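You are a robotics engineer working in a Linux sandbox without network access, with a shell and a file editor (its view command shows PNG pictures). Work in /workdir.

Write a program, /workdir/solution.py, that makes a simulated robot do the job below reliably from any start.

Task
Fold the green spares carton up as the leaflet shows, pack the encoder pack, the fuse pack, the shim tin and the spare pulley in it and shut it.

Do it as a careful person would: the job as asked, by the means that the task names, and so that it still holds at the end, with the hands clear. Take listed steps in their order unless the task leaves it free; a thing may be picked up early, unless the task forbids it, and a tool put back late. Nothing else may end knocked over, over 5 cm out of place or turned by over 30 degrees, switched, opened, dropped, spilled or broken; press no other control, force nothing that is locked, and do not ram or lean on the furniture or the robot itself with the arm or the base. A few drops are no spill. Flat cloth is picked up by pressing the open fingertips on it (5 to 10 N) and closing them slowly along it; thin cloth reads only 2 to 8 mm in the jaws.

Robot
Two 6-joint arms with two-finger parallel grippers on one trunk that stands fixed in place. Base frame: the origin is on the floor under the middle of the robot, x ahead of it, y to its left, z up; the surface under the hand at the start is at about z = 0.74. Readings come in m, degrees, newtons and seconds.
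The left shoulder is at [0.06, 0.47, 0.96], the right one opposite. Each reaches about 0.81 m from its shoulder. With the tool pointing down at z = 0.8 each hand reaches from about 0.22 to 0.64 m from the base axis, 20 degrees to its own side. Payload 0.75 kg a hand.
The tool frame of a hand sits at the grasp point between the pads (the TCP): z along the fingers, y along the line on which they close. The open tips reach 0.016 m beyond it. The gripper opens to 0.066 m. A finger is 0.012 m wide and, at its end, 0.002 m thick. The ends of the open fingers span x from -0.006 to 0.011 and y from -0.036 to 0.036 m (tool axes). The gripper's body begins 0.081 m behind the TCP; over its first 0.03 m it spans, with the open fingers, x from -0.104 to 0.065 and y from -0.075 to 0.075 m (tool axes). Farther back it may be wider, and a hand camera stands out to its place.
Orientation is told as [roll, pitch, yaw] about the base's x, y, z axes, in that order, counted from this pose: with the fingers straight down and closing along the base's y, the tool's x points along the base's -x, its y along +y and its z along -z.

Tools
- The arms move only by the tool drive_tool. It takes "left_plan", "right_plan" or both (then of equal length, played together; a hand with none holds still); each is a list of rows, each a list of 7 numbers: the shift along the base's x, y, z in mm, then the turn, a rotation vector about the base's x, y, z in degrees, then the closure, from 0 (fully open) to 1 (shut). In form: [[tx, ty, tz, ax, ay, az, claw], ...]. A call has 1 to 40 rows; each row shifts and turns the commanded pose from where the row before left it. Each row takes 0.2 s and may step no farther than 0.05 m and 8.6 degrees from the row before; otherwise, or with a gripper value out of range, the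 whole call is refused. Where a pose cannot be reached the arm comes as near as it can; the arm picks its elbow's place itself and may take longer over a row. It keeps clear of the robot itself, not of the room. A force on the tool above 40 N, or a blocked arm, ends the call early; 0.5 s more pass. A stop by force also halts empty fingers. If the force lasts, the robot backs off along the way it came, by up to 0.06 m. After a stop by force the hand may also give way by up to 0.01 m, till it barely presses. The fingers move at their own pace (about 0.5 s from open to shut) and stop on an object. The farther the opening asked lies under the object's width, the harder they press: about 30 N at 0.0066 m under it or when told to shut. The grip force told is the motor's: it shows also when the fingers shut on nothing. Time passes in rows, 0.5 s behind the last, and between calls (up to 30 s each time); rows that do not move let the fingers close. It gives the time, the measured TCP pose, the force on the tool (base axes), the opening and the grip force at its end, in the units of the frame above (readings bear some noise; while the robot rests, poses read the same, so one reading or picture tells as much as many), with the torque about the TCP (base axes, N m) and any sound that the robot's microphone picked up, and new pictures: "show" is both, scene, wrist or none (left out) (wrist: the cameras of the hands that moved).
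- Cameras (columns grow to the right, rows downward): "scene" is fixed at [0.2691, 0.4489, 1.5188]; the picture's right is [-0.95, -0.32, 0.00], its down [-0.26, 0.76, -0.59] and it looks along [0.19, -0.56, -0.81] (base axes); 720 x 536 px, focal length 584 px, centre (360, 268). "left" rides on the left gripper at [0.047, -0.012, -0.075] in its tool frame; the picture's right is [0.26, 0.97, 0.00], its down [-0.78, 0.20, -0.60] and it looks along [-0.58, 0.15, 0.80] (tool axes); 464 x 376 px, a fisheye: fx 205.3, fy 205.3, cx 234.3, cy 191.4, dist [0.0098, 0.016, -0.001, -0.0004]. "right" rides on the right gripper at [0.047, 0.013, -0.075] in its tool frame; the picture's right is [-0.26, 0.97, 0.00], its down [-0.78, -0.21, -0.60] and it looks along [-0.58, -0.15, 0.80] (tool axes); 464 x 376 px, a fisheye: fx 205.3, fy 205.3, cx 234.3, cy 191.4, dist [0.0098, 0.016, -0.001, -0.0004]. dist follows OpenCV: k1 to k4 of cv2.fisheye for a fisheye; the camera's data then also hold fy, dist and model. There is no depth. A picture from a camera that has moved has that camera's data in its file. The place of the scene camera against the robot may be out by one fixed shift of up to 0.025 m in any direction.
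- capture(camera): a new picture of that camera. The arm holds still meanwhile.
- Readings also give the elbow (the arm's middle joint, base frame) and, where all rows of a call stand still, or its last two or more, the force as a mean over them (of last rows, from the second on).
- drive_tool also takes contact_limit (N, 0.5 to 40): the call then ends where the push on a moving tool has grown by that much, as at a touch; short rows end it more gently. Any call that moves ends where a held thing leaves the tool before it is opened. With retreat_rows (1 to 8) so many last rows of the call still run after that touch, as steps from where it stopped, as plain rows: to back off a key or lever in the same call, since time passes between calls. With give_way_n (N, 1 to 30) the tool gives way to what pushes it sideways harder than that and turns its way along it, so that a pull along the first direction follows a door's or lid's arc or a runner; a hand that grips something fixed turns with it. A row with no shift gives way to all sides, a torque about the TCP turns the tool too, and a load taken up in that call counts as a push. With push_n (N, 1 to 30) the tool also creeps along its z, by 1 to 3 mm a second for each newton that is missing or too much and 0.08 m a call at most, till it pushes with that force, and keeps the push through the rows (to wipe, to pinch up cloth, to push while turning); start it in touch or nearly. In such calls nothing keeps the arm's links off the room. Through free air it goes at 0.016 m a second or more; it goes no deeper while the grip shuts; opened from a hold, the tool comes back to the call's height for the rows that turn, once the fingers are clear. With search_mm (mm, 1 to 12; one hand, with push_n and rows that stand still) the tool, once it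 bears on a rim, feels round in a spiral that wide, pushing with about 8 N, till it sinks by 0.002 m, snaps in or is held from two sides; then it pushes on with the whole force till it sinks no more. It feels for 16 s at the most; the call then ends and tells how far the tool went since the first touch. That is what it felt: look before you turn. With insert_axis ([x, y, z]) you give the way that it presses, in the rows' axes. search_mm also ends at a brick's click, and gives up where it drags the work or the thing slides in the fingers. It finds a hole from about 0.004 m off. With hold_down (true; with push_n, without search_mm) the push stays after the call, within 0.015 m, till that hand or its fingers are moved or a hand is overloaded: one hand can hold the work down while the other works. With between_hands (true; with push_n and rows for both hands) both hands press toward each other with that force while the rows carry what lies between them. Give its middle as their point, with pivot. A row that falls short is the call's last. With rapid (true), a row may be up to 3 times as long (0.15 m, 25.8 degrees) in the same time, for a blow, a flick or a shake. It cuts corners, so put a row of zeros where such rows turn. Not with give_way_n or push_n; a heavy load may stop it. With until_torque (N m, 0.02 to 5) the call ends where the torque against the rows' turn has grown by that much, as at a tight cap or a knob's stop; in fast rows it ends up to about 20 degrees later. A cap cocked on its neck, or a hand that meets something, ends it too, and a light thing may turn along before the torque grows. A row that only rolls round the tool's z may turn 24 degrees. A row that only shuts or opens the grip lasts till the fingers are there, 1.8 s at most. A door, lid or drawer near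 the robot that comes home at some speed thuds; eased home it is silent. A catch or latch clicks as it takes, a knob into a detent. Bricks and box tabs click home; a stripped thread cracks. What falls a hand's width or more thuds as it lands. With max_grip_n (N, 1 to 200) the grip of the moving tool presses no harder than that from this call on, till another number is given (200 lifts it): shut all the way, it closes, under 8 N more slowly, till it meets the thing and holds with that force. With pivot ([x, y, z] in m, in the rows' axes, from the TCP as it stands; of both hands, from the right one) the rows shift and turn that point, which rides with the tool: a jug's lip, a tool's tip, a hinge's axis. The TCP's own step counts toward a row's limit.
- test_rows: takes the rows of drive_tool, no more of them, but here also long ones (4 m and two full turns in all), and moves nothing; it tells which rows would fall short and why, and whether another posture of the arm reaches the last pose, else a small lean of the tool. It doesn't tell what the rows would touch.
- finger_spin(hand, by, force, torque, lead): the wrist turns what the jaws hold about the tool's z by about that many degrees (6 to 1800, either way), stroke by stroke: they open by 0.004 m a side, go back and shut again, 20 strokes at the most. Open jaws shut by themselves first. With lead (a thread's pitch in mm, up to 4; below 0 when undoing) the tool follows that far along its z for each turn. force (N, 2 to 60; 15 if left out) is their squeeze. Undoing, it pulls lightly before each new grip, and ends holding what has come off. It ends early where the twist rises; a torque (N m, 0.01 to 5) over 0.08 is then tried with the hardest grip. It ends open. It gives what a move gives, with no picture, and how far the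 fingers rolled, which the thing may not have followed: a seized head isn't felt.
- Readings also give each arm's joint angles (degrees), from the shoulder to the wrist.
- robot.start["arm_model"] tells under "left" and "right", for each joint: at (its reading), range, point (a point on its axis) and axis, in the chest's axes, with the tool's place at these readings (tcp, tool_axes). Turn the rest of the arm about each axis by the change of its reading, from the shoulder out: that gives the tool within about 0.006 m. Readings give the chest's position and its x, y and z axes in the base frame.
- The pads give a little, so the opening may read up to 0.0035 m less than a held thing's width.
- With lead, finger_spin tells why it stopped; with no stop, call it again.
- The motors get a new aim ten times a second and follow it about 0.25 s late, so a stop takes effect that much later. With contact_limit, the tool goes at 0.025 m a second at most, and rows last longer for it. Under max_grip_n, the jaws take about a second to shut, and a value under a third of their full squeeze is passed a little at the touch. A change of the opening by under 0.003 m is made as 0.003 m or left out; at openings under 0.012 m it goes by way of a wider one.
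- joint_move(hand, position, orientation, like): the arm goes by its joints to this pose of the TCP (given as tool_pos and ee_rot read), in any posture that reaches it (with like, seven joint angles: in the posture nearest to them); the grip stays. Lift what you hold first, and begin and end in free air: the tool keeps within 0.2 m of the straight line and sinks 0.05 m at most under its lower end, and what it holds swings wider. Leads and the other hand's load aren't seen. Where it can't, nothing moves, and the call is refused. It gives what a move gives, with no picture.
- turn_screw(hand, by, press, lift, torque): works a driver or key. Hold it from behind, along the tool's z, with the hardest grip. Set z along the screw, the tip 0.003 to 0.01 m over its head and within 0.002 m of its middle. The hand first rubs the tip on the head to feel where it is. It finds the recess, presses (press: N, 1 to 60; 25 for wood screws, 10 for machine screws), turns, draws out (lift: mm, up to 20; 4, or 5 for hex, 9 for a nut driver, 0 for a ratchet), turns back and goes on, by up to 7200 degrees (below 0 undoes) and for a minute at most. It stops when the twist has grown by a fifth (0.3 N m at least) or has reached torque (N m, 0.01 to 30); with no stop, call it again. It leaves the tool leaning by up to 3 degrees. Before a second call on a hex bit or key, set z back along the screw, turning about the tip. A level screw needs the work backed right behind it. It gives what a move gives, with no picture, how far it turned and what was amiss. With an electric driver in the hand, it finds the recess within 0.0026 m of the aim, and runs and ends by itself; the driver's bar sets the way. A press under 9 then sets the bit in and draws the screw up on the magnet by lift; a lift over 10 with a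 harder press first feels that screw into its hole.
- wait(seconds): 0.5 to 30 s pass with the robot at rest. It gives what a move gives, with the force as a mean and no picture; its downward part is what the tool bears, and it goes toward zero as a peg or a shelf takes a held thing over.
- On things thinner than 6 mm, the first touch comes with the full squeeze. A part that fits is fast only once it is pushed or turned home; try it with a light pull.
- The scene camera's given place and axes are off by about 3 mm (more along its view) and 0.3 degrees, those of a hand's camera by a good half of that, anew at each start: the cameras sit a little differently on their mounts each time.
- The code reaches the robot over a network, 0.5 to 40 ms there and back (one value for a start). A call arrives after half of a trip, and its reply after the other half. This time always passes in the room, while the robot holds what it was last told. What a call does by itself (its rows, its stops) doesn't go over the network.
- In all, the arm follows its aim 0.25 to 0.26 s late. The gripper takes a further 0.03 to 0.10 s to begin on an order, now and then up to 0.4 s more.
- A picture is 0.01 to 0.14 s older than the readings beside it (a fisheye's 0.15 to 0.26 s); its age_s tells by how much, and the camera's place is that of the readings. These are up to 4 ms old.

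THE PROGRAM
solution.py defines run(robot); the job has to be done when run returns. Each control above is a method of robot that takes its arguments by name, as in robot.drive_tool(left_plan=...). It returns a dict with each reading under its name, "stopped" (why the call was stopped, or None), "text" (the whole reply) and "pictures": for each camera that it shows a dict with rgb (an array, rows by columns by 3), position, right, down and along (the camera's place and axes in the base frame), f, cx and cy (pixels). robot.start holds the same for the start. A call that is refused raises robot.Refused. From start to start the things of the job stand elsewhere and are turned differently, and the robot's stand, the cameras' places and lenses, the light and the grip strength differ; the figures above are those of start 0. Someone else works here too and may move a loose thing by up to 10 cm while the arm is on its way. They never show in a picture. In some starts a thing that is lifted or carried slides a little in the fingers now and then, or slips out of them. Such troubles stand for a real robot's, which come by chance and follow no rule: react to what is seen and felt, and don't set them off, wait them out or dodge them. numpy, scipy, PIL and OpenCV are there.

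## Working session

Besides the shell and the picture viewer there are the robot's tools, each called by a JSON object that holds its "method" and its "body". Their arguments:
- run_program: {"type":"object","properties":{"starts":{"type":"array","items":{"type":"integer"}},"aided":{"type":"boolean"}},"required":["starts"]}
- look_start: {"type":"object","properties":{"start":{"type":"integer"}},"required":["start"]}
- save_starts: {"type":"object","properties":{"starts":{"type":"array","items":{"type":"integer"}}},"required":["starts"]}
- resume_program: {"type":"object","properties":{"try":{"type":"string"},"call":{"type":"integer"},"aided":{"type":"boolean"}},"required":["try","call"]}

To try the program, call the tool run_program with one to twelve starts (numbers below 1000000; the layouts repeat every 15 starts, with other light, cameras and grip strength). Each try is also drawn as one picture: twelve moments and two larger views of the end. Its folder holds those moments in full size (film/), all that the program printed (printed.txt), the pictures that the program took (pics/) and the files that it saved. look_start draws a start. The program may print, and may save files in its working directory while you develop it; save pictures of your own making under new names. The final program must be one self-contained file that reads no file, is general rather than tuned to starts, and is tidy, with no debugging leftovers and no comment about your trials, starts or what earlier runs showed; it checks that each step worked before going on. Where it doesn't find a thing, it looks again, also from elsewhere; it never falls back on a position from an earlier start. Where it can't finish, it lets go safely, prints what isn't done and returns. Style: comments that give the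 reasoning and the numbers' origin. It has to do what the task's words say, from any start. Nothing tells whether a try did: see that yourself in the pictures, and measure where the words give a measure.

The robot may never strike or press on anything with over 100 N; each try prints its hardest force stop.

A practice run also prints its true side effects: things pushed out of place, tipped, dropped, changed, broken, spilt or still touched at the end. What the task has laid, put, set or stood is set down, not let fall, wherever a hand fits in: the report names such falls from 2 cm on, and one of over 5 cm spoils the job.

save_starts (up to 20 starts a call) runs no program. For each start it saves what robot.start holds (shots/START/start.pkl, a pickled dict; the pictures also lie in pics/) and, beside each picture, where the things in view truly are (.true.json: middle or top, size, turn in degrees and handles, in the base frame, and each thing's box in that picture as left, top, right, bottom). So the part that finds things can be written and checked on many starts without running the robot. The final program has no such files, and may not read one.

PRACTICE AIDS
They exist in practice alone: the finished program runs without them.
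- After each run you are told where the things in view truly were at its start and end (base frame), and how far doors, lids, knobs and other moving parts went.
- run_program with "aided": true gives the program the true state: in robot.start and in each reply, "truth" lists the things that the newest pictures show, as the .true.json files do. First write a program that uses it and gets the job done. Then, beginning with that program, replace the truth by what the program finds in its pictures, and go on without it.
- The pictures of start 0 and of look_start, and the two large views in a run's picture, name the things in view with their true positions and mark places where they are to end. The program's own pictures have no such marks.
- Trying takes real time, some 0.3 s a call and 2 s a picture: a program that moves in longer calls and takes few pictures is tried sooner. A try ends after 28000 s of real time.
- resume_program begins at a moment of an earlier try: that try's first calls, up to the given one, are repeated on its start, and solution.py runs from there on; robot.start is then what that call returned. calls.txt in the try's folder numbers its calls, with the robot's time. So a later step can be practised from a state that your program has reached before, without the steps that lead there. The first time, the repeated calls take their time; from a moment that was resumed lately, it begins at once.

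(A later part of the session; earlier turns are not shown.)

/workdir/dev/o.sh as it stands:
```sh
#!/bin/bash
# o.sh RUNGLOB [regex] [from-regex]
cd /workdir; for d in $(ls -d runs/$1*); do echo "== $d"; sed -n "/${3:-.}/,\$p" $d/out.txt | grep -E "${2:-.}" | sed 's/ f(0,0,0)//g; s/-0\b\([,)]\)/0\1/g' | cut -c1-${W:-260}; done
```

{"method": "run_program", "body": {"starts": [4,13], "aided": true}}

```text
start 4: the program ran to its end; ended at 68 s after 42 calls; force stops 0; side effects: none; picture: runs/042_start4/film.png
truly, at the start (base frame, m): green spares carton middle [0.369, 0.091, 0.741], turned -120.0 degrees; encoder pack middle [0.635, 0.189, 0.749], turned -83.0 degrees; green spares carton inside top [0.37, 0.091, 0.743], turned -120.0 degrees; fuse pack middle [0.323, -0.188, 0.749], turned 45.0 degrees; shim tin middle [0.294, -0.06, 0.749], turned 4.0 degrees; spare pulley middle [0.293, 0.294, 0.748], turned -43.0 degrees; green spares carton right back ear middle [0.383, -0.048, 0.741], turned to 0.0 degrees (shut 90.0, open 0.0); green spares carton left side middle [0.426, 0.189, 0.741], turned to 0.0 degrees (shut 90.0, open 0.0); green spares carton left front ear middle [0.352, 0.232, 0.741], turned to -0.0 degrees (shut 90.0, open 0.0); green spares carton right side middle [0.312, -0.006, 0.741], turned to 0.0 degrees (shut 90.0, open 0.0); green spares carton right lid wing middle [0.459, -0.08, 0.741], turned to 0.0 degrees (shut 90.0, open 0.0); green spares carton left back ear middle [0.497, 0.147, 0.741], turned to 0.0 degrees (shut 90.0, open 0.0); green spares carton back wall middle [0.441, 0.05, 0.741], turned to -0.0 degrees (shut 90.0, open 0.0); green spares carton right front ear middle [0.238, 0.037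, 0.741], turned to -0.0 degrees (shut 90.0, open 0.0); yellow tray middle [0.405, 0.42, 0.752], turned -180.0 degrees; green spares carton front wall middle [0.297, 0.133, 0.741], turned to -0.0 degrees (shut 90.0, open 0.0)
truly, at the end (base frame, m): green spares carton middle [0.369, 0.091, 0.741], turned -120.0 degrees; encoder pack middle [0.593, 0.262, 0.749], turned -83.0 degrees; green spares carton inside top [0.37, 0.091, 0.743], turned -120.0 degrees; fuse pack middle [0.323, -0.239, 0.749], turned 0.0 degrees; spare pulley middle [0.293, 0.294, 0.748], turned -43.0 degrees; green spares carton front wall middle [0.297, 0.133, 0.741], turned to -0.0 degrees (shut 90.0, open 0.0); green spares carton back wall middle [0.441, 0.05, 0.741], turned to -0.0 degrees (shut 90.0, open 0.0); green spares carton wall top middle [0.275, 0.146, 0.741], turned to -0.0 degrees (shut 90.0, open 0.0); green spares carton left side middle [0.426, 0.189, 0.741], turned to 0.0 degrees (shut 90.0, open 0.0); green spares carton right side middle [0.312, -0.006, 0.741], turned to 0.0 degrees (shut 90.0, open 0.0); green spares carton inner wall middle [0.254, 0.158, 0.741], turned to 0.0 degrees (shut 90.0, open 0.0); green spares carton left front ear middle [0.352, 0.232, 0.741], turned to -0.0 degrees (shut 90.0, open 0.0); green spares carton left back ear middle [0.497, 0.147, 0.741], turned to 0.0 degrees (shut 90.0, open 0.0); green spares carton right front ear middle [0.238, 0.037, 0.741], turned to -0.0 degrees (shut 90.0, open 0.0); green spares carton right back ear middle [0.383, -0.048, 0.741], turned to 0.0 degrees (shut 90.0, open 0.0); green spares carton lid middle [0.508, 0.01, 0.741], turned to -0.0 degrees (shut 90.0, open 0.0)
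truly, parts that move: green spares carton right back ear turns from 90 (shut) to 0 (open) degrees: 0 at the start, 0 to 0 on the way, 0 at the end; green spares carton left side turns from 90 (shut) to 0 (open) degrees: 0 at the start, 0 to 0 on the way, 0 at the end; green spares carton left front ear turns from 90 (shut) to 0 (open) degrees: -0 at the start, -0 to -0 on the way, -0 at the end; green spares carton right side turns from 90 (shut) to 0 (open) degrees: 0 at the start, 0 to 0 on the way, 0 at the end; green spares carton right lid wing turns from 90 (shut) to 0 (open) degrees: 0 at the start, 0 to 0 on the way, 0 at the end; green spares carton left back ear turns from 90 (shut) to 0 (open) degrees: 0 at the start, 0 to 0 on the way, 0 at the end; green spares carton back wall turns from 90 (shut) to 0 (open) degrees: -0 at the start, -0 to -0 on the way, -0 at the end; green spares carton right front ear turns from 90 (shut) to 0 (open) degrees: -0 at the start, -0 to -0 on the way, -0 at the end

start 13: the program ran to its end; ended at 88 s after 50 calls; force stops 0; side effects: none; picture: runs/042_start13/film.png
truly, at the start (base frame, m): green spares carton middle [0.401, -0.005, 0.741], turned -90.0 degrees; encoder pack middle [0.282, 0.165, 0.749], turned -58.0 degrees; green spares carton inside top [0.403, -0.005, 0.743], turned -90.0 degrees; fuse pack middle [0.343, -0.231, 0.749], turned -85.0 degrees; shim tin middle [0.512, -0.162, 0.749], turned 178.0 degrees; spare pulley middle [0.508, 0.212, 0.748], turned -80.0 degrees; green spares carton left front ear middle [0.315, 0.108, 0.741], turned to -0.0 degrees (shut 90.0, open 0.0); green spares carton left side middle [0.4, 0.109, 0.741], turned to 0.0 degrees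 (shut 90.0, open 0.0); green spares carton front wall middle [0.318, -0.005, 0.741], turned to -0.0 degrees (shut 90.0, open 0.0); green spares carton wall top middle [0.293, -0.005, 0.741], turned to -0.0 degrees (shut 90.0, open 0.0); green spares carton inner wall middle [0.269, -0.005, 0.741], turned to 0.0 degrees (shut 90.0, open 0.0); green spares carton left back ear middle [0.483, 0.109, 0.741], turned to 0.0 degrees (shut 90.0, open 0.0); green spares carton right front ear middle [0.316, -0.118, 0.741], turned to -0.0 degrees (shut 90.0, open 0.0); green spares carton right side middle [0.402, -0.118, 0.741], turned to 0.0 degrees (shut 90.0, open 0.0); yellow tray middle [0.405, 0.32, 0.752], turned -180.0 degrees; green spares carton back wall middle [0.484, -0.004, 0.741], turned to -0.0 degrees (shut 90.0, open 0.0)
truly, at the end (base frame, m): green spares carton middle [0.403, -0.008, 0.742], turned -90.0 degrees; encoder pack middle [0.265, 0.253, 0.749], turned -2.0 degrees; green spares carton inside top [0.405, -0.008, 0.743], turned -90.0 degrees; fuse pack middle [0.347, -0.247, 0.749], turned 1.0 degrees; shim tin middle [0.378, -0.328, 0.749], turned 179.0 degrees; spare pulley middle [0.541, 0.253, 0.748], turned -80.0 degrees; green spares carton front wall middle [0.32, -0.009, 0.742], turned to 0.0 degrees (shut 90.0, open 0.0); green spares carton back wall middle [0.486, -0.008, 0.742], turned to -0.0 degrees (shut 90.0, open 0.0); green spares carton left side middle [0.403, 0.105, 0.742], turned to 0.0 degrees (shut 90.0, open 0.0); green spares carton wall top middle [0.295, -0.009, 0.742], turned to -0.0 degrees (shut 90.0, open 0.0); green spares carton right side middle [0.403, -0.122, 0.742], turned to -0.0 degrees (shut 90.0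, open 0.0); green spares carton inner wall middle [0.27, -0.009, 0.742], turned to -0.0 degrees (shut 90.0, open 0.0); green spares carton left front ear middle [0.317, 0.104, 0.742], turned to 0.0 degrees (shut 90.0, open 0.0); green spares carton left back ear middle [0.485, 0.105, 0.742], turned to 0.0 degrees (shut 90.0, open 0.0); green spares carton right front ear middle [0.318, -0.122, 0.742], turned to 0.0 degrees (shut 90.0, open 0.0); green spares carton right back ear middle [0.486, -0.121, 0.742], turned to 0.0 degrees (shut 90.0, open 0.0)
truly, parts that move: green spares carton left front ear turns from 90 (shut) to 0 (open) degrees: -0 at the start, -0 to -0 on the way, 0 at the end; green spares carton left side turns from 90 (shut) to 0 (open) degrees: 0 at the start, 0 to 0 on the way, 0 at the end; green spares carton front wall turns from 90 (shut) to 0 (open) degrees: -0 at the start, -0 to -0 on the way, 0 at the end; green spares carton wall top turns from 90 (shut) to 0 (open) degrees: -0 at the start, -0 to -0 on the way, -0 at the end; green spares carton inner wall turns from 90 (shut) to 0 (open) degrees: 0 at the start, 0 to 0 on the way, -0 at the end; green spares carton left back ear turns from 90 (shut) to 0 (open) degrees: 0 at the start, 0 to 0 on the way, 0 at the end; green spares carton right front ear turns from 90 (shut) to 0 (open) degrees: -0 at the start, -0 to -0 on the way, 0 at the end; green spares carton right side turns from 90 (shut) to 0 (open) degrees: 0 at the start, 0 to 0 on the way, -0 at the end
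```

```bash
cd /workdir; dev/o.sh 042 '>>|MARK|FAIL|CRASH|END|place|aside |NEAR|STOP|heard|Error|File'
```

```text
== runs/042_start13
place (385, 0, 295) 200.0 {'enc': '(282,164,122)', 'spa': '(509,214,0)', 'fus': '(343,-233,94)', 'shi': '(513,-166,0)'} ['(-1.5,-0.2,1.4)', '(0.5,0.9,0.6)']
   >> survey true (401,-5,0) est (-0.7,-2.2,0.2)  
aside encoder pack (263,251,180)
aside fuse pack (344,-253,180)
aside shim tin (380,-334,0)
aside spare pulley (542,251,0)
MARK aside call 47 t 81.5
CRASH Traceback (most recent call last):
  File "solution.py", line 1527, in run
  File "solution.py", line 1550, in main
  File "solution.py", line 1545, in steps
  File "solution.py", line 1550, in <lambda>
  File "solution.py", line 1183, in lay_out
  File "solution.py", line 1158, in slide
  File "solution.py", line 1129, in hold
  File "solution.py", line 879, in approach
  File "solution.py", line 1539, in _look
  File "solution.py", line 1453, in true_carton
KeyError: 'lf'
END t=88 calls=50 pics=9 real=72 cpu=4 from 14:38:24
== runs/042_start4
place (385, 10, 295) 200.0 {'enc': '(634,173,96)', 'shi': '(287,-61,0)', 'spa': '(296,293,0)', 'fus': '(314,-194,44)'} ['(-1.8,0.8,1.8)', '(-1.3,0.7,0.5)']
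   >> survey true (369,91,-30) est (-4.4,-6.1,-1.6)  
aside encoder pack (596,260,94)
aside fuse pack (317,-244,0)
aside shim tin (254,-316,0)
aside spare pulley (296,293,0)
MARK aside call 39 t 61.0
CRASH Traceback (most recent call last):
  File "solution.py", line 1527, in run
  File "solution.py", line 1550, in main
  File "solution.py", line 1545, in steps
  File "solution.py", line 1550, in <lambda>
  File "solution.py", line 1183, in lay_out
  File "solution.py", line 1158, in slide
  File "solution.py", line 1129, in hold
  File "solution.py", line 879, in approach
  File "solution.py", line 1539, in _look
  File "solution.py", line 1453, in true_carton
KeyError: 'lf'
END t=68 calls=42 pics=6 real=56 cpu=3 from 14:38:24
```

```bash
cd /workdir; ls; wc -l src/*; cat src/a_model.py
```

```text
__pycache__
dev
pics
runs
shots
solution.py
src
start0
  192 src/a_model.py
  242 src/b_vision.py
  152 src/c_items.py
  333 src/d_arm.py
  265 src/e_table.py
  252 src/f_front.py
  109 src/z_debug.py
 1545 total
"""Folds the green spares carton up, packs the four spares in it and shuts it.

Units are mm, degrees and newtons. Work on the carton is planned in its own frame: the
origin is on the table under the middle of the base, u points to the lid, v to the left
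and z up. Whatever is done on both sides is written for the left and mirrored.

The arms are soft, their readings are some mm off and their force readings are mostly
friction. So a hand looks at the carton before it touches it, from the attitude it will
work in, and forces are set through the joints' stiffness instead of being read.
"""
from collections import namedtuple

import cv2
import numpy as np
from scipy.spatial.transform import Rotation

TABLE = 740.  # height of the table top, from the task
CARD = 3.     # thickness of the card


class Trouble(Exception):
    """A step has not worked; the text says what was seen or felt."""


# ---------------------------------------------------------------- geometry

def V(*a):
    return np.array(a, float)


def sind(a):
    return np.sin(np.radians(a))


def cosd(a):
    return np.cos(np.radians(a))


def norm(a):
    return np.linalg.norm(a, axis=-1)


def turn(vector):
    """Rotation matrix of a rotation vector."""
    v = np.radians(np.array(vector, float))
    a = np.sqrt(v @ v)
    if a < 1e-12:
        return np.eye(3)
    x, y, z = v / a
    K = np.array([[0, -z, y], [z, 0, -x], [-y, x, 0]])
    return np.eye(3) + np.sin(a) * K + (1 - np.cos(a)) * K @ K


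def rotvec(R):
    return np.degrees(Rotation.from_matrix(R).as_rotvec())


def rx(a):
    return turn((a, 0, 0))


def ry(a):
    return turn((0, a, 0))


def rz(a):
    return turn((0, 0, a))


def wrap(a, period=360):
    return (a + period / 2) % period - period / 2


UP = V(0, 0, 1)


# ---------------------------------------------------------------- the carton

def mirrored(outline):
    return [(u, -v) for u, v in outline][::-1]


def symmetric(half):
    return half + mirrored(half)


# The blank's outline and creases, measured in wrist pictures of it lying flat.
SIDE = [(-58.2, 91.5), (58.2, 91.5), (58.2, 135.3), (-58.2, 135.3)]
FRONT_EAR = [(-58.2, 94.6), (-58.2, 133.3), (-95, 133.3), (-114.2, 124.3), (-114.2, 94.6)]
BACK_EAR = [(58.2, 94.6), (108.2, 94.6), (108.2, 124.3), (90, 133.3), (58.2, 133.3)]
WING = [(110.5, 87.3), (210.9, 87.3), (197.3, 123.5), (149.5, 123.5), (135, 116.2),
        (122, 107.3), (114, 98.3)]
INNER = [(-152.8, 32), (-156.1, 34), (-156.1, 68), (-152.8, 70), (-152.8, 87.7), (-111.4, 89.3)]

# Every crease is at 0 degrees in the flat blank and at 90 in the shut carton.
Panel = namedtuple('Panel', 'parent hinge axis outline')
PANELS = {
    'base': Panel(None, None, None, symmetric([(-61.5, 91.5), (61.5, 91.5)])),
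    'left side': Panel('base', (0, 91.5), (1, 0), SIDE),
    'right side': Panel('base', (0, -91.5), (-1, 0), mirrored(SIDE)),
    'left front ear': Panel('left side', (-58.2, 0), (0, 1), FRONT_EAR),
    'right front ear': Panel('right side', (-58.2, 0), (0, 1), mirrored(FRONT_EAR)),
    'left back ear': Panel('left side', (58.2, 0), (0, -1), BACK_EAR),
    'right back ear': Panel('right side', (58.2, 0), (0, -1), mirrored(BACK_EAR)),
    'front wall': Panel('base', (-61.5, 0), (0, 1), symmetric([(-104.5, 93), (-61.5, 93)])),
    'wall top': Panel('front wall', (-104.5, 0), (0, 1),
                      symmetric([(-111.4, 89.3), (-104.5, 89.3)])),
    'inner wall': Panel('wall top', (-111.4, 0), (0, 1), symmetric(INNER)),
    'back wall': Panel('base', (61.5, 0), (0, -1), symmetric([(61.5, 91.8), (104.8, 91.8)])),
    'lid': Panel('back wall', (104.8, 0), (0, -1), symmetric([(104.8, 88.7), (218, 88.7)])),
    'left wing': Panel('lid', (0, 87.3), (1, 0), WING),
    'right wing': Panel('lid', (0, -87.3), (-1, 0), mirrored(WING)),
    'tuck': Panel('lid', (218, 0), (0, -1), symmetric([(218, 83.2), (252.8, 72)])),
}
NAMES = list(PANELS)
CREASES = NAMES[1:]


def placed(angles):
    """Rotation and shift that take each panel from the flat blank to its folded place."""
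    out = {'base': (np.eye(3), np.zeros(3))}
    for name in CREASES:
        panel = PANELS[name]
        R, t = out[panel.parent]
        hinge = V(*panel.hinge, CARD / 2)
        Q = turn(V(*panel.axis, 0) * angles.get(name, 0))
        out[name] = R @ Q, t + R @ (hinge - Q @ hinge)
    return out


def family(name):
    """Indices of a panel and of all that hang on it."""
    return [NAMES.index(name)] + [i for n in CREASES if PANELS[n].parent == name
                                  for i in family(n)]


def draw_blank():
    """Map of the flat blank in half millimetres, holding each panel's index."""
    labels = np.full((600, 900), -1, 'i2')
    for i in reversed(range(len(NAMES))):
        mask = np.zeros(labels.shape, 'u1')
        corners = (np.array(PANELS[NAMES[i]].outline) + [180, 150]) * 32
        cv2.fillPoly(mask, [np.round(corners).astype('i4')], 1, shift=4)
        labels[mask > 0] = i
    return labels


LABELS = draw_blank()


def panel_at(uv):
    k = np.round((uv + [180, 150]) * 2).clip(0, [899, 599]).astype(int)
    return LABELS[k[..., 1], k[..., 0]]


def cut_edges():
    """Points every 3 mm on the blank's cut edges, their outward normals and their panels."""
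    found = []
    for i, name in enumerate(NAMES):
        a = np.array(PANELS[name].outline, float)
        b = np.roll(a, -1, 0)
        sense = np.sign(np.sum(a[:, 0] * b[:, 1] - a[:, 1] * b[:, 0]))
        for A, B in zip(a, b):
            along = (B - A) / norm(B - A)
            out = V(along[1], -along[0]) * sense
            found += [(*(A + along * s), *out, 0, i) for s in np.arange(2.5, norm(B - A) - 2, 3)
                      if panel_at(A + along * s + 0.9 * out) < 0]
    for v in np.r_[35:68:3, -35:-68:-3]:  # the two slots in the base
        found += [(-57.7, v, 1, 0, 0, 0), (-53, v, -1, 0, 0, 0)]
    found = np.array(found)
    return found[:, :2], found[:, 2:5], found[:, 5].astype(int)


EDGE_AT, EDGE_OUT, EDGE_PANEL = cut_edges()


class Carton:
    """Where the carton stands (x, y, yaw) and how far each crease is folded."""

    def __init__(self, pose, angles=None):
        self.pose = np.array(pose, float)
        self.angles = dict(angles or dict.fromkeys(CREASES, 0.))

    def copy(self):
        return Carton(self.pose, self.angles)

    def panels(self):
        """All panels' rotations and shifts in the base frame."""
        R, t = (np.array(a) for a in zip(*placed(self.angles).values()))
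        Q = rz(self.pose[2])
        return Q @ R, t @ Q.T + V(*self.pose[:2], TABLE)
```

```bash
cd /workdir; cat src/z_debug.py; cat dev/m.sh; cat dev/x3.py; cat dev/o.sh
```

```text
# ================================================================ DEV ONLY
import pickle, glob, time, traceback
from scipy.spatial import cKDTree
np.set_printoptions(precision=1, suppress=True, linewidth=250)
OUT, PICS, TRUTH, NEW, CALLS = [], [], {}, set(), [0]
def log(*a): OUT.append(' '.join(str(x) for x in a))
def fmt(a): return '(' + ','.join(f'{x:.0f}' for x in a) + ')'
def fm1(a): return '(' + ','.join(f'{x:.1f}' for x in a) + ')'
def short(n): return ''.join(w[0] for w in n.split())
TN = {'ls':'left side','rs':'right side','lfe':'left front ear','rfe':'right front ear','lbe':'left back ear','rbe':'right back ear','fw':'front wall','wt':'wall top','iw':'inner wall','bw':'back wall','l':'lid','llw':'left wing','rlw':'right wing','tf':'tuck'}
def true_carton():
    t = TRUTH.get('c')
    if not t: return None
    c = Carton((t['centre'][0]*1000, t['centre'][1]*1000, t['yaw']+90))
    for n, v in TRUTH.items():
        if n.startswith('c ') and 'moves' in v: c.angles[TN[short(n[2:])]] = v['now']
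    return c
class Spy:
    def __init__(s, r): s.r = r; s.start = r.start; s.Refused = r.Refused; s.last = r.start; s.take(r.start)
    def take(s, r):
        if 'left_tool_pos' in r: s.last = r
        if r.get('pictures'): NEW.clear()
        for t in r.get('truth') or []:
            n = t['name'].replace('green spares carton', 'c'); TRUTH[n] = t; NEW.add(n)
        return r
    def __getattr__(s, n):
        def call(**k):
            CALLS[0] += 1; return s.take(getattr(s.r, n)(**k))
        return call
def box(x, y, z, d=8): return np.stack(np.meshgrid(*[np.linspace(a, b, int((b-a)/d)+2) for a, b in (x, y, z)]), -1).reshape(-1, 3)
BODY = np.vstack([box((-15,25),(-75,75),(-105,-78),12), box((-105,-60),(-22,22),(-140,-90),14), box((-60,-15),(-15,15),(-135,-105),14), box((35,66),(-28,28),(-105,-72),12), box((-30,35),(-36,36),(-215,-105),18)])
def hand_points(w):
    return np.vstack([[(x, g*(w/2+y), 16-d) for d in np.arange(0,80,6) for x in np.linspace(-1.5-.305*d, 8.2+.206*d, 3) for y in (.07*d, 2+min(.412*d,30)) for g in (1,-1)], BODY])
_y, _x = np.nonzero(LABELS[::8, ::8] >= 0); CI = LABELS[::8, ::8][_y, _x]; CP = np.c_[_x*4.-180, _y*4.-150, np.full(len(_x), 1.5)]
def caller():
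    st = [f for f in traceback.extract_stack()[:-1] if f.name not in ('move','glide','_move','_glide','caller','servo','_view','view','look','_look','steer','approach','check_fold','transfer')]
    return f'{st[-1].name}:{st[-1].lineno}'
_m, _v = Bot.move, Bot.view
def _move(s, near=(), far=(), step=25, swing=6, rest=0, **o):
    P = {a: a.path(w, step, swing) for a, w in ((s.near, near), (s.far, far)) if w}; worst = {}; n = max(map(len, P.values()))
    if s.carton: Rc, tc = s.carton.panels(); tree = cKDTree(np.einsum('nij,nj->ni', Rc[CI], CP) + tc[CI])
    for k in sorted(set(list(range(0, n, 2)) + [n-1])):
        W = []
        for a in s.arms:
            if a in P: pt = P[a][min(k, len(P[a])-1)]; (p, R), w = a.as_read(*pt[:2]), pt[2]
            else: (p, R), w = a.pose, a.width
            G = hand_points(w); X = p + a.fix[:3] + G @ (turn(a.fix[3:]) @ R).T; W.append(X); b = G[:, 2] < -66
            if a in P:
                d = {'table': X[b, 2].min()-748, 'platform': np.maximum(X[:, 0]-175, X[:, 2]-832).min()}
                if s.carton: d['carton'] = tree.query(X[b], distance_upper_bound=15)[0].min()
                for m, x in d.items(): worst[a.name[0]+'-'+m] = min(worst.get(a.name[0]+'-'+m, 99), x)
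        worst['hands'] = min(worst.get('hands', 99), cKDTree(W[0]).query(W[1], distance_upper_bound=20)[0].min()-5)
    bad = {m: round(x) for m, x in worst.items() if x < 8}; text = ''
    try: text = _m(s, near, far, step, swing, rest, **o); return text
    except Stopped as e: text = 'STOP ' + str(e); raise
    finally:
        r = s.robot.last; t = f"[{r['t']:.0f}] {caller()}"
        for a in P: t += f" {a.name[0].upper()}{fmt(a.at)} e{fm1(a.at-a.as_true(*a.goal)[0])} f{fmt(a.force)} F{fmt(a.frame.axes.T@np.array(r[a.name+'_force']))} w{a.opening:.0f}/{r[a.name+'_gripper_force']:.0f}"
        ex = [l[:80] for l in text.split('\n') if l and not l.startswith(('t:','left_','right_','chest','left joints allow','right joints allow','stops so'))]
        log(t, *ex, f'!!NEAR {bad}' if bad else '')
def _view(s, arm):
    v = _v(s, arm)
    PICS.append(dict(tag=caller(), cam=arm.name, pic=v.picture, tcp=v.tcp, R=arm.pose[1], mount=v.mount, guess=v.guess, width=arm.opening, carton=s.carton and (s.carton.pose.copy(), dict(s.carton.angles)), truth=[TRUTH[n] for n in NEW if n in TRUTH], view=v))
    return v
Bot.move, Bot.view = _move, _view
def state(tag, est=None):
    c = true_carton()
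    if c is None or 'c' not in NEW: log('   >>', tag, est and fmt(est.pose), est and ' '.join(f'{short(n)}={a:.0f}' for n, a in est.angles.items() if abs(a) > 1)); return
    log('   >>', tag, 'true', fmt(c.pose), 'est', est and fm1(est.pose-c.pose), f"tilt {TRUTH['c']['tilt']}" if TRUTH['c']['tilt'] else '',
        ' '.join(f'{k}={c.angles[n]:.0f}' + (f'~{est.angles[n]:.0f}' if est and abs(est.angles[n]-c.angles[n]) > 3.5 else '') for k, n in TN.items() if abs(c.angles[n]) > .6 or (est and abs(est.angles[n]) > 3.5)))
def snap(bot, cam='near', tag=''):
    name = {'near': bot.near.name, 'far': bot.far.name}.get(cam, cam); r = bot.robot.capture(camera=name)
    PICS.append(dict(tag=tag or caller(), cam=name, pic=r['pictures'][name], truth=r.get('truth'))); state(f'#{len(PICS)-1} {tag}')
def mark(bot, name):
    bot.wait(0.5); st = {k: v for k, v in bot.__dict__.items() if k not in ('robot', 'arms', 'near', 'far')}
    arms = [{k: v for k, v in a.__dict__.items() if k != 'frame'} for a in bot.arms]; c = st.pop('carton'); st['table'] = st['table'].__dict__
    st['holder'] = bot.holder and {k: v for k, v in bot.holder.__dict__.items() if k != 'arm'}
    for d in arms: d['lag'] = d['lag'].__dict__
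    pickle.dump((st, arms, c and (c.pose, c.angles), TRUTH, CALLS[0]), open(f'mark_{name}.pkl', 'wb')); log('MARK', name, 'call', CALLS[0], 't', bot.robot.last['t'])
def load(bot, run, name):
    st, arms, c, T, CALLS[0] = pickle.load(open(glob.glob(f'/workdir/runs/{run}*')[0] + f'/mark_{name}.pkl', 'rb'))
    bot.table.__dict__.update(st.pop('table')); h = st.pop('holder')
    for a, d in zip(bot.arms, arms): a.lag.__dict__.update(d.pop('lag'))
    bot.__dict__.update(st); bot.carton = c and Carton(*c); TRUTH.update(T)
    for a, d in zip(bot.arms, arms): a.__dict__.update(d)
    bot.use(bot.side, bot.on_carton)
    if h: bot.holder = Holder(bot.far, h['press']); bot.holder.__dict__.update(h)
def run(robot):
    t0, c0 = time.time(), time.process_time(); bot = Bot(Spy(robot))
    try: main(bot)
    except Trouble as e: log('FAIL', e, traceback.extract_tb(e.__traceback__)[-1].lineno)
    except Exception: log('CRASH', traceback.format_exc())
    finally:
        log(f"END t={bot.robot.last['t']:.0f} calls={CALLS[0]} pics={len(PICS)} real={time.time()-t0:.0f} cpu={time.process_time()-c0:.0f} from {time.strftime('%H:%M:%S', time.gmtime(t0))}")
        for p in PICS:
            v = p.pop('view', None); p['fix'] = v and v.fix
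        pickle.dump(PICS, open('log.pkl', 'wb')); open('out.txt', 'w').write('\n'.join(OUT) + '\n')
_l = Bot.look
def _look(s, arm, moved=True, unsure=()):
    try: return _l(s, arm, moved, unsure)
    finally:
        v = PICS[-1]['view']; PICS[-1]['args'] = (moved, unsure); c = true_carton(); rel = ''
        if c is not None and 'c' in NEW:
            PICS[-1]['true'] = (c.pose.copy(), dict(c.angles))
        state(f"#{len(PICS)-1} {caller()} {arm.name[0]} m{getattr(v,'match',0):.2f} fix{fm1(v.fix)}", s.carton)
Bot.look = _look
def steps(bot, todo):
    for name, f in todo: f(); mark(bot, name)
#!/bin/bash
# dev build: src + debug + main given as text or file
cd /workdir; cat src/[a-y]_*.py src/z_debug.py > solution.py; if [ -f "dev/$1" ]; then cat dev/$1 >> solution.py; else echo -e "def main(bot):\n    $1" >> solution.py; fi; python3 -m py_compile solution.py
def begin(bot):
    survey(bot,ITEMS); bot.place=choose_place(bot.table); log('place',bot.place,bot.table.edge(),{k[:3]:fmt(v) for k,v in bot.table.items.items()},[fm1(a.mount) for a in bot.arms]); state('survey',bot.carton)
    for n in ITEMS: lay_aside(bot,n); log('aside',n,fmt(bot.table.items[n]))
def main(bot):
    steps(bot,[('aside',lambda:begin(bot)),('out',lambda:lay_out(bot)),
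      ('side1',lambda:(work_from(bot,-1),fold_side(bot))),('side2',lambda:(work_from(bot,1),fold_side(bot))),('ear1',lambda:fold_front_ear(bot)),
      ('ear2',lambda:(work_from(bot,-1),fold_front_ear(bot))),('front',lambda:raise_front_wall(bot)),('rolled',lambda:roll_inner_wall(bot)),('locked',lambda:press_tabs_home(bot))])
#!/bin/bash
# o.sh RUNGLOB [regex] [from-regex]
cd /workdir; for d in $(ls -d runs/$1*); do echo "== $d"; sed -n "/${3:-.}/,\$p" $d/out.txt | grep -E "${2:-.}" | sed 's/ f(0,0,0)//g; s/-0\b\([,)]\)/0\1/g' | cut -c1-${W:-260}; done
```

```bash
cd /workdir; cat src/d_arm.py
```

```text
# ---------------------------------------------------------------- the arms

DOWN = np.diag([-1., 1, -1])  # the tool's axes with the fingers down, closing along y
OPEN = 66.
BETWEEN, LOWER = V(3, 0, 16), V(3, OPEN / 2, 16)  # between the fingertips; the near one, open
# Links and ranges as in robot.start['arm_model'], whose third joint never moves.
UPPER_ARM, FOREARM, HAND = V(60, 0, 300), 300., 200.
LOWEST, HIGHEST = V(-172, -101, 16, -172, -102, -172), V(172, 68, 175, 172, 123, 172)
# Measured by pressing on the table (N m/rad) and by reversing each joint (degrees).
STIFFNESS = V(67, 270, 210, 40, 110, 10)
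SLACK = V(0.12, 0.68, 0.44, 0.11, 0.19, 0.12)


def forward(shoulder, q):
    upper = rz(q[0]) @ ry(q[1])
    lower = upper @ ry(q[2])
    R = lower @ rz(q[3]) @ ry(q[4]) @ rz(q[5])
    return shoulder + upper @ UPPER_ARM + FOREARM * lower[:, 2] + HAND * R[:, 2], R


def inverse(shoulder, p, R, near):
    """Joint angles for a pose, the nearest to `near`. Out of reach, the elbow is straight."""
    wrist = p - HAND * R[:, 2] - shoulder
    upper, kink = norm(UPPER_ARM), np.arctan2(UPPER_ARM[0], UPPER_ARM[2])
    bend = np.arccos(np.clip((wrist @ wrist - upper ** 2 - FOREARM ** 2) / (2 * upper * FOREARM), -1, 1))
    pitch = (np.arctan2(norm(wrist[:2]), wrist[2]) - kink
             - np.arctan2(FOREARM * np.sin(bend), upper + FOREARM * np.cos(bend)))
    arm = np.degrees([np.arctan2(wrist[1], wrist[0]), pitch, bend + kink])
    M = (rz(arm[0]) @ ry(arm[1] + arm[2])).T @ R
    q = np.r_[arm, np.degrees([np.arctan2(M[1, 2], M[0, 2]), np.arccos(np.clip(M[2, 2], -1, 1)),
                               np.arctan2(M[2, 1], -M[2, 0])])]
    flipped = q * [1, 1, 1, 1, -1, 1] + [0, 0, 0, 180, 0, 180]
    return near + min((wrap(q - near), wrap(flipped - near)), key=lambda d: abs(d).sum())


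def in_range(q):
    return bool(np.all((q > LOWEST) & (q < HIGHEST)))


class To:
    """A point on a hand's way: where its tip is, how it is turned from fingers-down, how wide
    it is open (None: as before) and the force it exerts there."""

    def __init__(self, at=None, R=None, width=None, force=(0, 0, 0)):
        self.at, self.R, self.width, self.force = at, R, width, V(*force)


class Frame:
    """Upright axes on the table, mirrored left to right if side is -1."""

    def __init__(self, pose=(0, 0, 0), side=1):
        self.origin, self.mirror = V(*pose[:2], TABLE), np.diag([1., side, 1])
        self.axes = rz(pose[2]) @ self.mirror


def jacobian(shoulder, q, tip):
    """What a degree of each joint does to a point of the tool (mm, base axes) and to the
    tool's attitude (degrees, its own axes)."""
    p, R = forward(shoulder, q)
    moved = [forward(shoulder, q + d) for d in np.eye(6) * 0.01]
    return np.stack([np.r_[P - p + (Q - R) @ tip, np.degrees((R.T @ Q)[[2, 0, 1], [1, 2, 0]])]
                     for P, Q in moved], 1) / 0.01


class Lag:
    """How far an arm stops short of its aim, learnt by a Kalman filter as it moves. Each joint
    lags by its slack (friction) in the sense it last moved in, by its sag under gravity and by
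    some 0.2 degrees that hold only near a posture. The last six figures are the shift and turn
    from the aim as counted here to the robot's own, which is never told."""

    def __init__(self):
        self.sense = np.zeros(6)
        self.x = np.r_[SLACK, 0, -1.4, np.zeros(16)]
        self.P = np.diag(np.r_[0.2 * SLACK, 0.1, 0.7, 0.5, 0.1, 0.3, 0.1, [0.2] * 6, np.zeros(6)] ** 2)

    def lose_aim(self, above):
        self.x[18:] = 0, 0, above, 0, 0, 0
        self.P[18:], self.P[:, 18:] = 0, 0
        self.P[18:, 18:] = np.diag([4, 4, 6, 1, 1, 0.5]) ** 2

    def follow(self, change):
        self.sense = np.clip(self.sense + change / 0.1, -1, 1)
        keep = np.ones(24)
        keep[12:18] = np.exp(-norm(change) / 30)
        self.x *= keep
        self.P = self.P * np.outer(keep, keep) + np.diag(1 - keep ** 2) * 0.2 ** 2

    def terms(self, q):
        forearm = sind(q[1] + q[2])
        levers = 1, (sind(q[1] + 11) + forearm) / 1.4, forearm, 1, 1, 1
        return np.c_[np.diag(self.sense), np.diag(levers), np.eye(6)]

    def aim(self, shoulder, q, load):
        p, R = forward(shoulder, q + self.terms(q) @ self.x[:18] + load)
        return p - self.x[18:21], R @ turn(-self.x[21:])

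    def learn(self, shoulder, q, aim):
        aimed = inverse(shoulder, aim[0] + self.x[18:21], aim[1] @ turn(self.x[21:]), q)
        k = abs(self.sense) == 1
        miss = (aimed - q - self.terms(q) @ self.x[:18])[k].clip(-3, 3)
        H = np.c_[self.terms(q), -np.linalg.inv(jacobian(shoulder, q, np.zeros(3)))][k]
        noise = V(0.1, 0.15, 0.15, 0.3, 0.15, 0.3)[k]
        gain = self.P @ H.T @ np.linalg.inv(H @ self.P @ H.T + np.diag(noise ** 2))
        self.x += gain @ miss
        self.P -= gain @ H @ self.P


class Arm:
    """Turns a way for the fingertip into rows that allow for friction, load and sag."""

    def __init__(self, name, side, reading):
        self.name, self.side, self.shoulder = name, side, V(60, 470 * side, 960)
        self.frame, self.tip, self.lag = Frame(), BETWEEN, Lag()
        self.mount, self.fixes, self.fix, self.hold_fix = np.zeros(3), [], np.zeros(6), None
        self.q = V(-55 * side, 20, 75, 0, 85, -55 * side)
        self.read(reading)
        self.width = self.opening
        self.restart(above=9)  # at the start it already hangs that far under its aim

    def read(self, reading):
        angles = reading[self.name + '_ee_rot']
        self.pose = (np.array(reading[self.name + '_tool_pos']) * 1000,
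                     Rotation.from_euler('xyz', angles, degrees=True).as_matrix() @ DOWN)
        self.opening = reading[self.name + '_width'] * 1000

    def restart(self, above=0):
        """After a stop, the robot's aim is about where the arm stands."""
        self.aim = self.goal = self.pose
        self.q, self.force = self.joints(self.pose), np.zeros(3)
        self.lag.lose_aim(above)

    def joints(self, pose):
        return inverse(self.shoulder, *pose, self.q)

    def as_read(self, at, R):
        """The reading at which the tip truly is at `at` and the tool truly turned by R."""
        f = self.frame
        R = f.axes @ R @ f.mirror @ DOWN
        return f.origin + f.axes @ at - R @ f.mirror @ self.tip - self.fix[:3], turn(-self.fix[3:]) @ R

    def as_true(self, p, R):
        f, R = self.frame, turn(self.fix[3:]) @ R
        return f.axes.T @ (p + self.fix[:3] + R @ f.mirror @ self.tip - f.origin), f.axes.T @ R @ DOWN @ f.mirror

    @property
    def at(self):
        return self.as_true(*self.pose)[0]

    def levers(self):
        """Metres that the tip moves, in the frame's axes, for a radian of each joint."""
        J = jacobian(self.shoulder, self.q, self.frame.mirror @ self.tip)
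        return self.frame.axes.T @ np.degrees(J[:3]) / 1000

    def spring(self):
        """The tip's stiffness in N/mm."""
        J = self.levers()
        return np.linalg.inv(J / STIFFNESS @ J.T) / 1000

    def path(self, way, step, swing):
        (p, R), width, force = self.as_true(*self.goal), self.width, self.force
        path = []
        for to in way:
            P = p if to.at is None else V(*to.at)
            by = np.zeros(3) if to.R is None else rotvec(to.R @ R.T)
            width = width if to.width is None else to.width
            n = int(max(norm(P - p) / step, norm(by) / swing, norm(to.force - force) / 5) + 0.999) or 1
            path += [(p + (P - p) * s, turn(by * s) @ R, width, force + (to.force - force) * s)
                     for s in np.arange(1, n + 1) / n]
            p, R, _, force = path[-1]
        return path

    def check(self, path):
        q = self.q
        for at, R, _, _ in path:
            before, q = q, inverse(self.shoulder, *self.as_read(at, R), q)
            if np.any((q < np.minimum(LOWEST, before - 0.5)) | (q > np.maximum(HIGHEST, before + 0.5))):
                raise Trouble(f'the {self.name} arm cannot reach')

    def row(self, at, R, width, force):
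        """The row that takes the hand on to one point of a path."""
        self.goal, self.width, self.force = self.as_read(at, R), width, force
        q = self.joints(self.goal)
        self.lag.follow(q - self.q)
        self.q = q
        p, R = self.lag.aim(self.shoulder, q, np.degrees(force @ self.levers() / STIFFNESS))
        shift, by = p - self.aim[0], rotvec(R @ self.aim[1].T)
        share = 1 / max(1, norm(shift) / 49, norm(by) / 8.5)  # the limits of a row
        self.aim = self.aim[0] + share * shift, turn(share * by) @ self.aim[1]
        return [float(x) for x in (*(share * shift), *(share * by), np.clip(1 - width / OPEN, 0, 1))]

    def learn(self):
        """To be called at rest in free air."""
        self.q = self.joints(self.pose)
        self.lag.learn(self.shoulder, self.q, self.aim)


class Stopped(Trouble):
    """The robot has ended a move early."""


class Bot:
    """The robot and what is known of the table. `near` is the arm on the side that the frame
    calls left and does the work; `far` mostly holds the carton."""

    def __init__(self, robot):
        self.robot = robot
        self.arms = Arm('left', 1, robot.start), Arm('right', -1, robot.start)
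        self.table, self.carton, self.holder, self.place = Table(), None, None, None
        self.use(1)

    def use(self, side, on_carton=False):
        self.side, self.on_carton = side, on_carton
        self.near, self.far = self.arms[::side]
        for arm in self.arms:
            arm.frame = Frame(self.carton.pose if on_carton else (0, 0, 0), side)

    def mine(self, name):
        """The full name of the near arm's 'side', 'wing', ..."""
        return f'{self.near.name} {name}'

    def note(self, reading):
        for arm in self.arms:
            arm.read(reading)
        if reading['stopped']:
            for arm in self.arms:
                arm.restart()
            raise Stopped(reading['stopped'])
        return reading['text']

    def wait(self, seconds):
        return self.note(self.robot.wait(seconds=seconds))

    def move(self, near=(), far=(), step=25, swing=6, rest=0, **options):
        """Plays ways for one or both hands, then `rest` rows of standing still."""
        paths = {arm: arm.path(way, step, swing) for arm, way in ((self.near, near), (self.far, far)) if way}
        rows, text = max(map(len, paths.values())) + rest, ''
        for arm, path in paths.items():
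            arm.check(path)
            path += [path[-1]] * (rows - len(path))
        for i in range(0, rows, 40):
            plans = {arm.name + '_plan': [arm.row(*point) for point in path[i:i + 40]]
                     for arm, path in paths.items()}
            text += self.note(self.robot.drive_tool(**plans, **options))
        return text

    def glide(self, near=(), far=(), within=None, step=40):
        """A move through free air, corrected till the tips are `within` mm of their goals."""
        for _ in range(3):
            self.move(near, far, step=step, swing=7.5, rest=2)
            for arm, way in ((self.near, near), (self.far, far)):
                if way:
                    arm.learn()
            near, far = ([To()] if way and within and norm(arm.at - arm.as_true(*arm.goal)[0]) > within else ()
                         for arm, way in ((self.near, near), (self.far, far)))
            if not near and not far:
                return

    def way(self, arm, way):
        """`way` as the argument that move and glide take for that arm."""
        return {'near' if arm is self.near else 'far': way}

    def view(self, arm):
        """A picture from a hand at rest. Its fix is expected near the mean of the last ones:
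        it changes by some 3 mm and a degree with the posture."""
        picture = self.robot.capture(camera=arm.name)['pictures'][arm.name]
        tcp, R = arm.pose
        if arm.fixes:
            return View(picture, tcp, R @ arm.mount, np.mean(arm.fixes[-6:], 0), (3, 3, 3, 1.5, 1.5, 1.5))
        return View(picture, tcp, R @ arm.mount, arm.fix, (7, 7, 5, 3, 3, 3))

    def look(self, arm, moved=True, unsure=()):
        """Finds the carton from where a hand is, and with it that hand's fix. `moved` tells that
        it may have been touched since it was last seen. Returns the view."""
        view = self.view(arm)
        found = locate(self.carton, view, (6, 6, 3) if moved else (1, 1, 0.5), unsure)
        if found is None:
            shifted = self.carton.copy()
            search(shifted, [view], (108, 108, 30))
            found = locate(shifted, view, (20, 20, 6), unsure)
        if found is None:
            raise Trouble('the carton does not look as expected')
        self.carton, arm.fix = found, view.fix
        arm.fixes.append(view.fix)
        self.use(self.side, self.on_carton)
        return view

    def approach(self, arm, way, moved=True, unsure=()):
        """Goes along a way that ends near the carton and looks; again if that was not there."""
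        for _ in range(3):
            self.glide(**self.way(arm, way))
            goal = arm.as_true(*arm.goal)[0]
            view = self.look(arm, moved, unsure)
            if norm(arm.as_true(*arm.goal)[0] - goal) < 20:
                return view
            way, moved = way[-1:], True
        raise Trouble('the carton is not where it was seen')

    def servo(self, way, extra=(0, 0, 0), axes=(1, 1, 1), again=0, **options):
        """Takes the near hand through points in touch with the card. After each, `extra` force
        is added for what it still falls short along the given axes (the waist yields 5 mm to a
        newton), and the holder is braced against the push. Returns that force."""
        extra = V(*extra) * axes
        for to in way + way[-1:] * again:
            force = to.force + extra
            far = [To(force=self.holder.force(force))] if self.holder else ()
            for last in (False, False, True):
                try:
                    self.move([To(to.at, to.R, to.width, force)], far, **options)
                    break
                except Stopped as stop:  # card that slides between the fingers counts as lost
                    if last or 'left the tool' not in str(stop):
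                        raise
            extra = np.clip(extra + 0.6 * self.near.spring() @ ((to.at - self.near.at) * axes) * axes, -9, 9)
            if self.holder:
                self.holder.brace()
        return extra


class Holder:
    """A hand that holds the carton where it has got hold of it."""

    def __init__(self, arm, force):
        self.arm, self.press, self.anchor, self.extra = arm, V(*force), arm.pose[0], np.zeros(3)

    def force(self, push):
        """The table's friction takes about half of a push on the carton."""
        return self.press + self.extra - 0.5 * push * [1, 1, 0]

    def brace(self):
        drift = self.arm.frame.axes.T @ (self.anchor - self.arm.pose[0])
        self.extra[:2] = np.clip(self.extra[:2] + 0.5 * self.arm.spring()[:2, :2] @ drift[:2], -8, 8)
```

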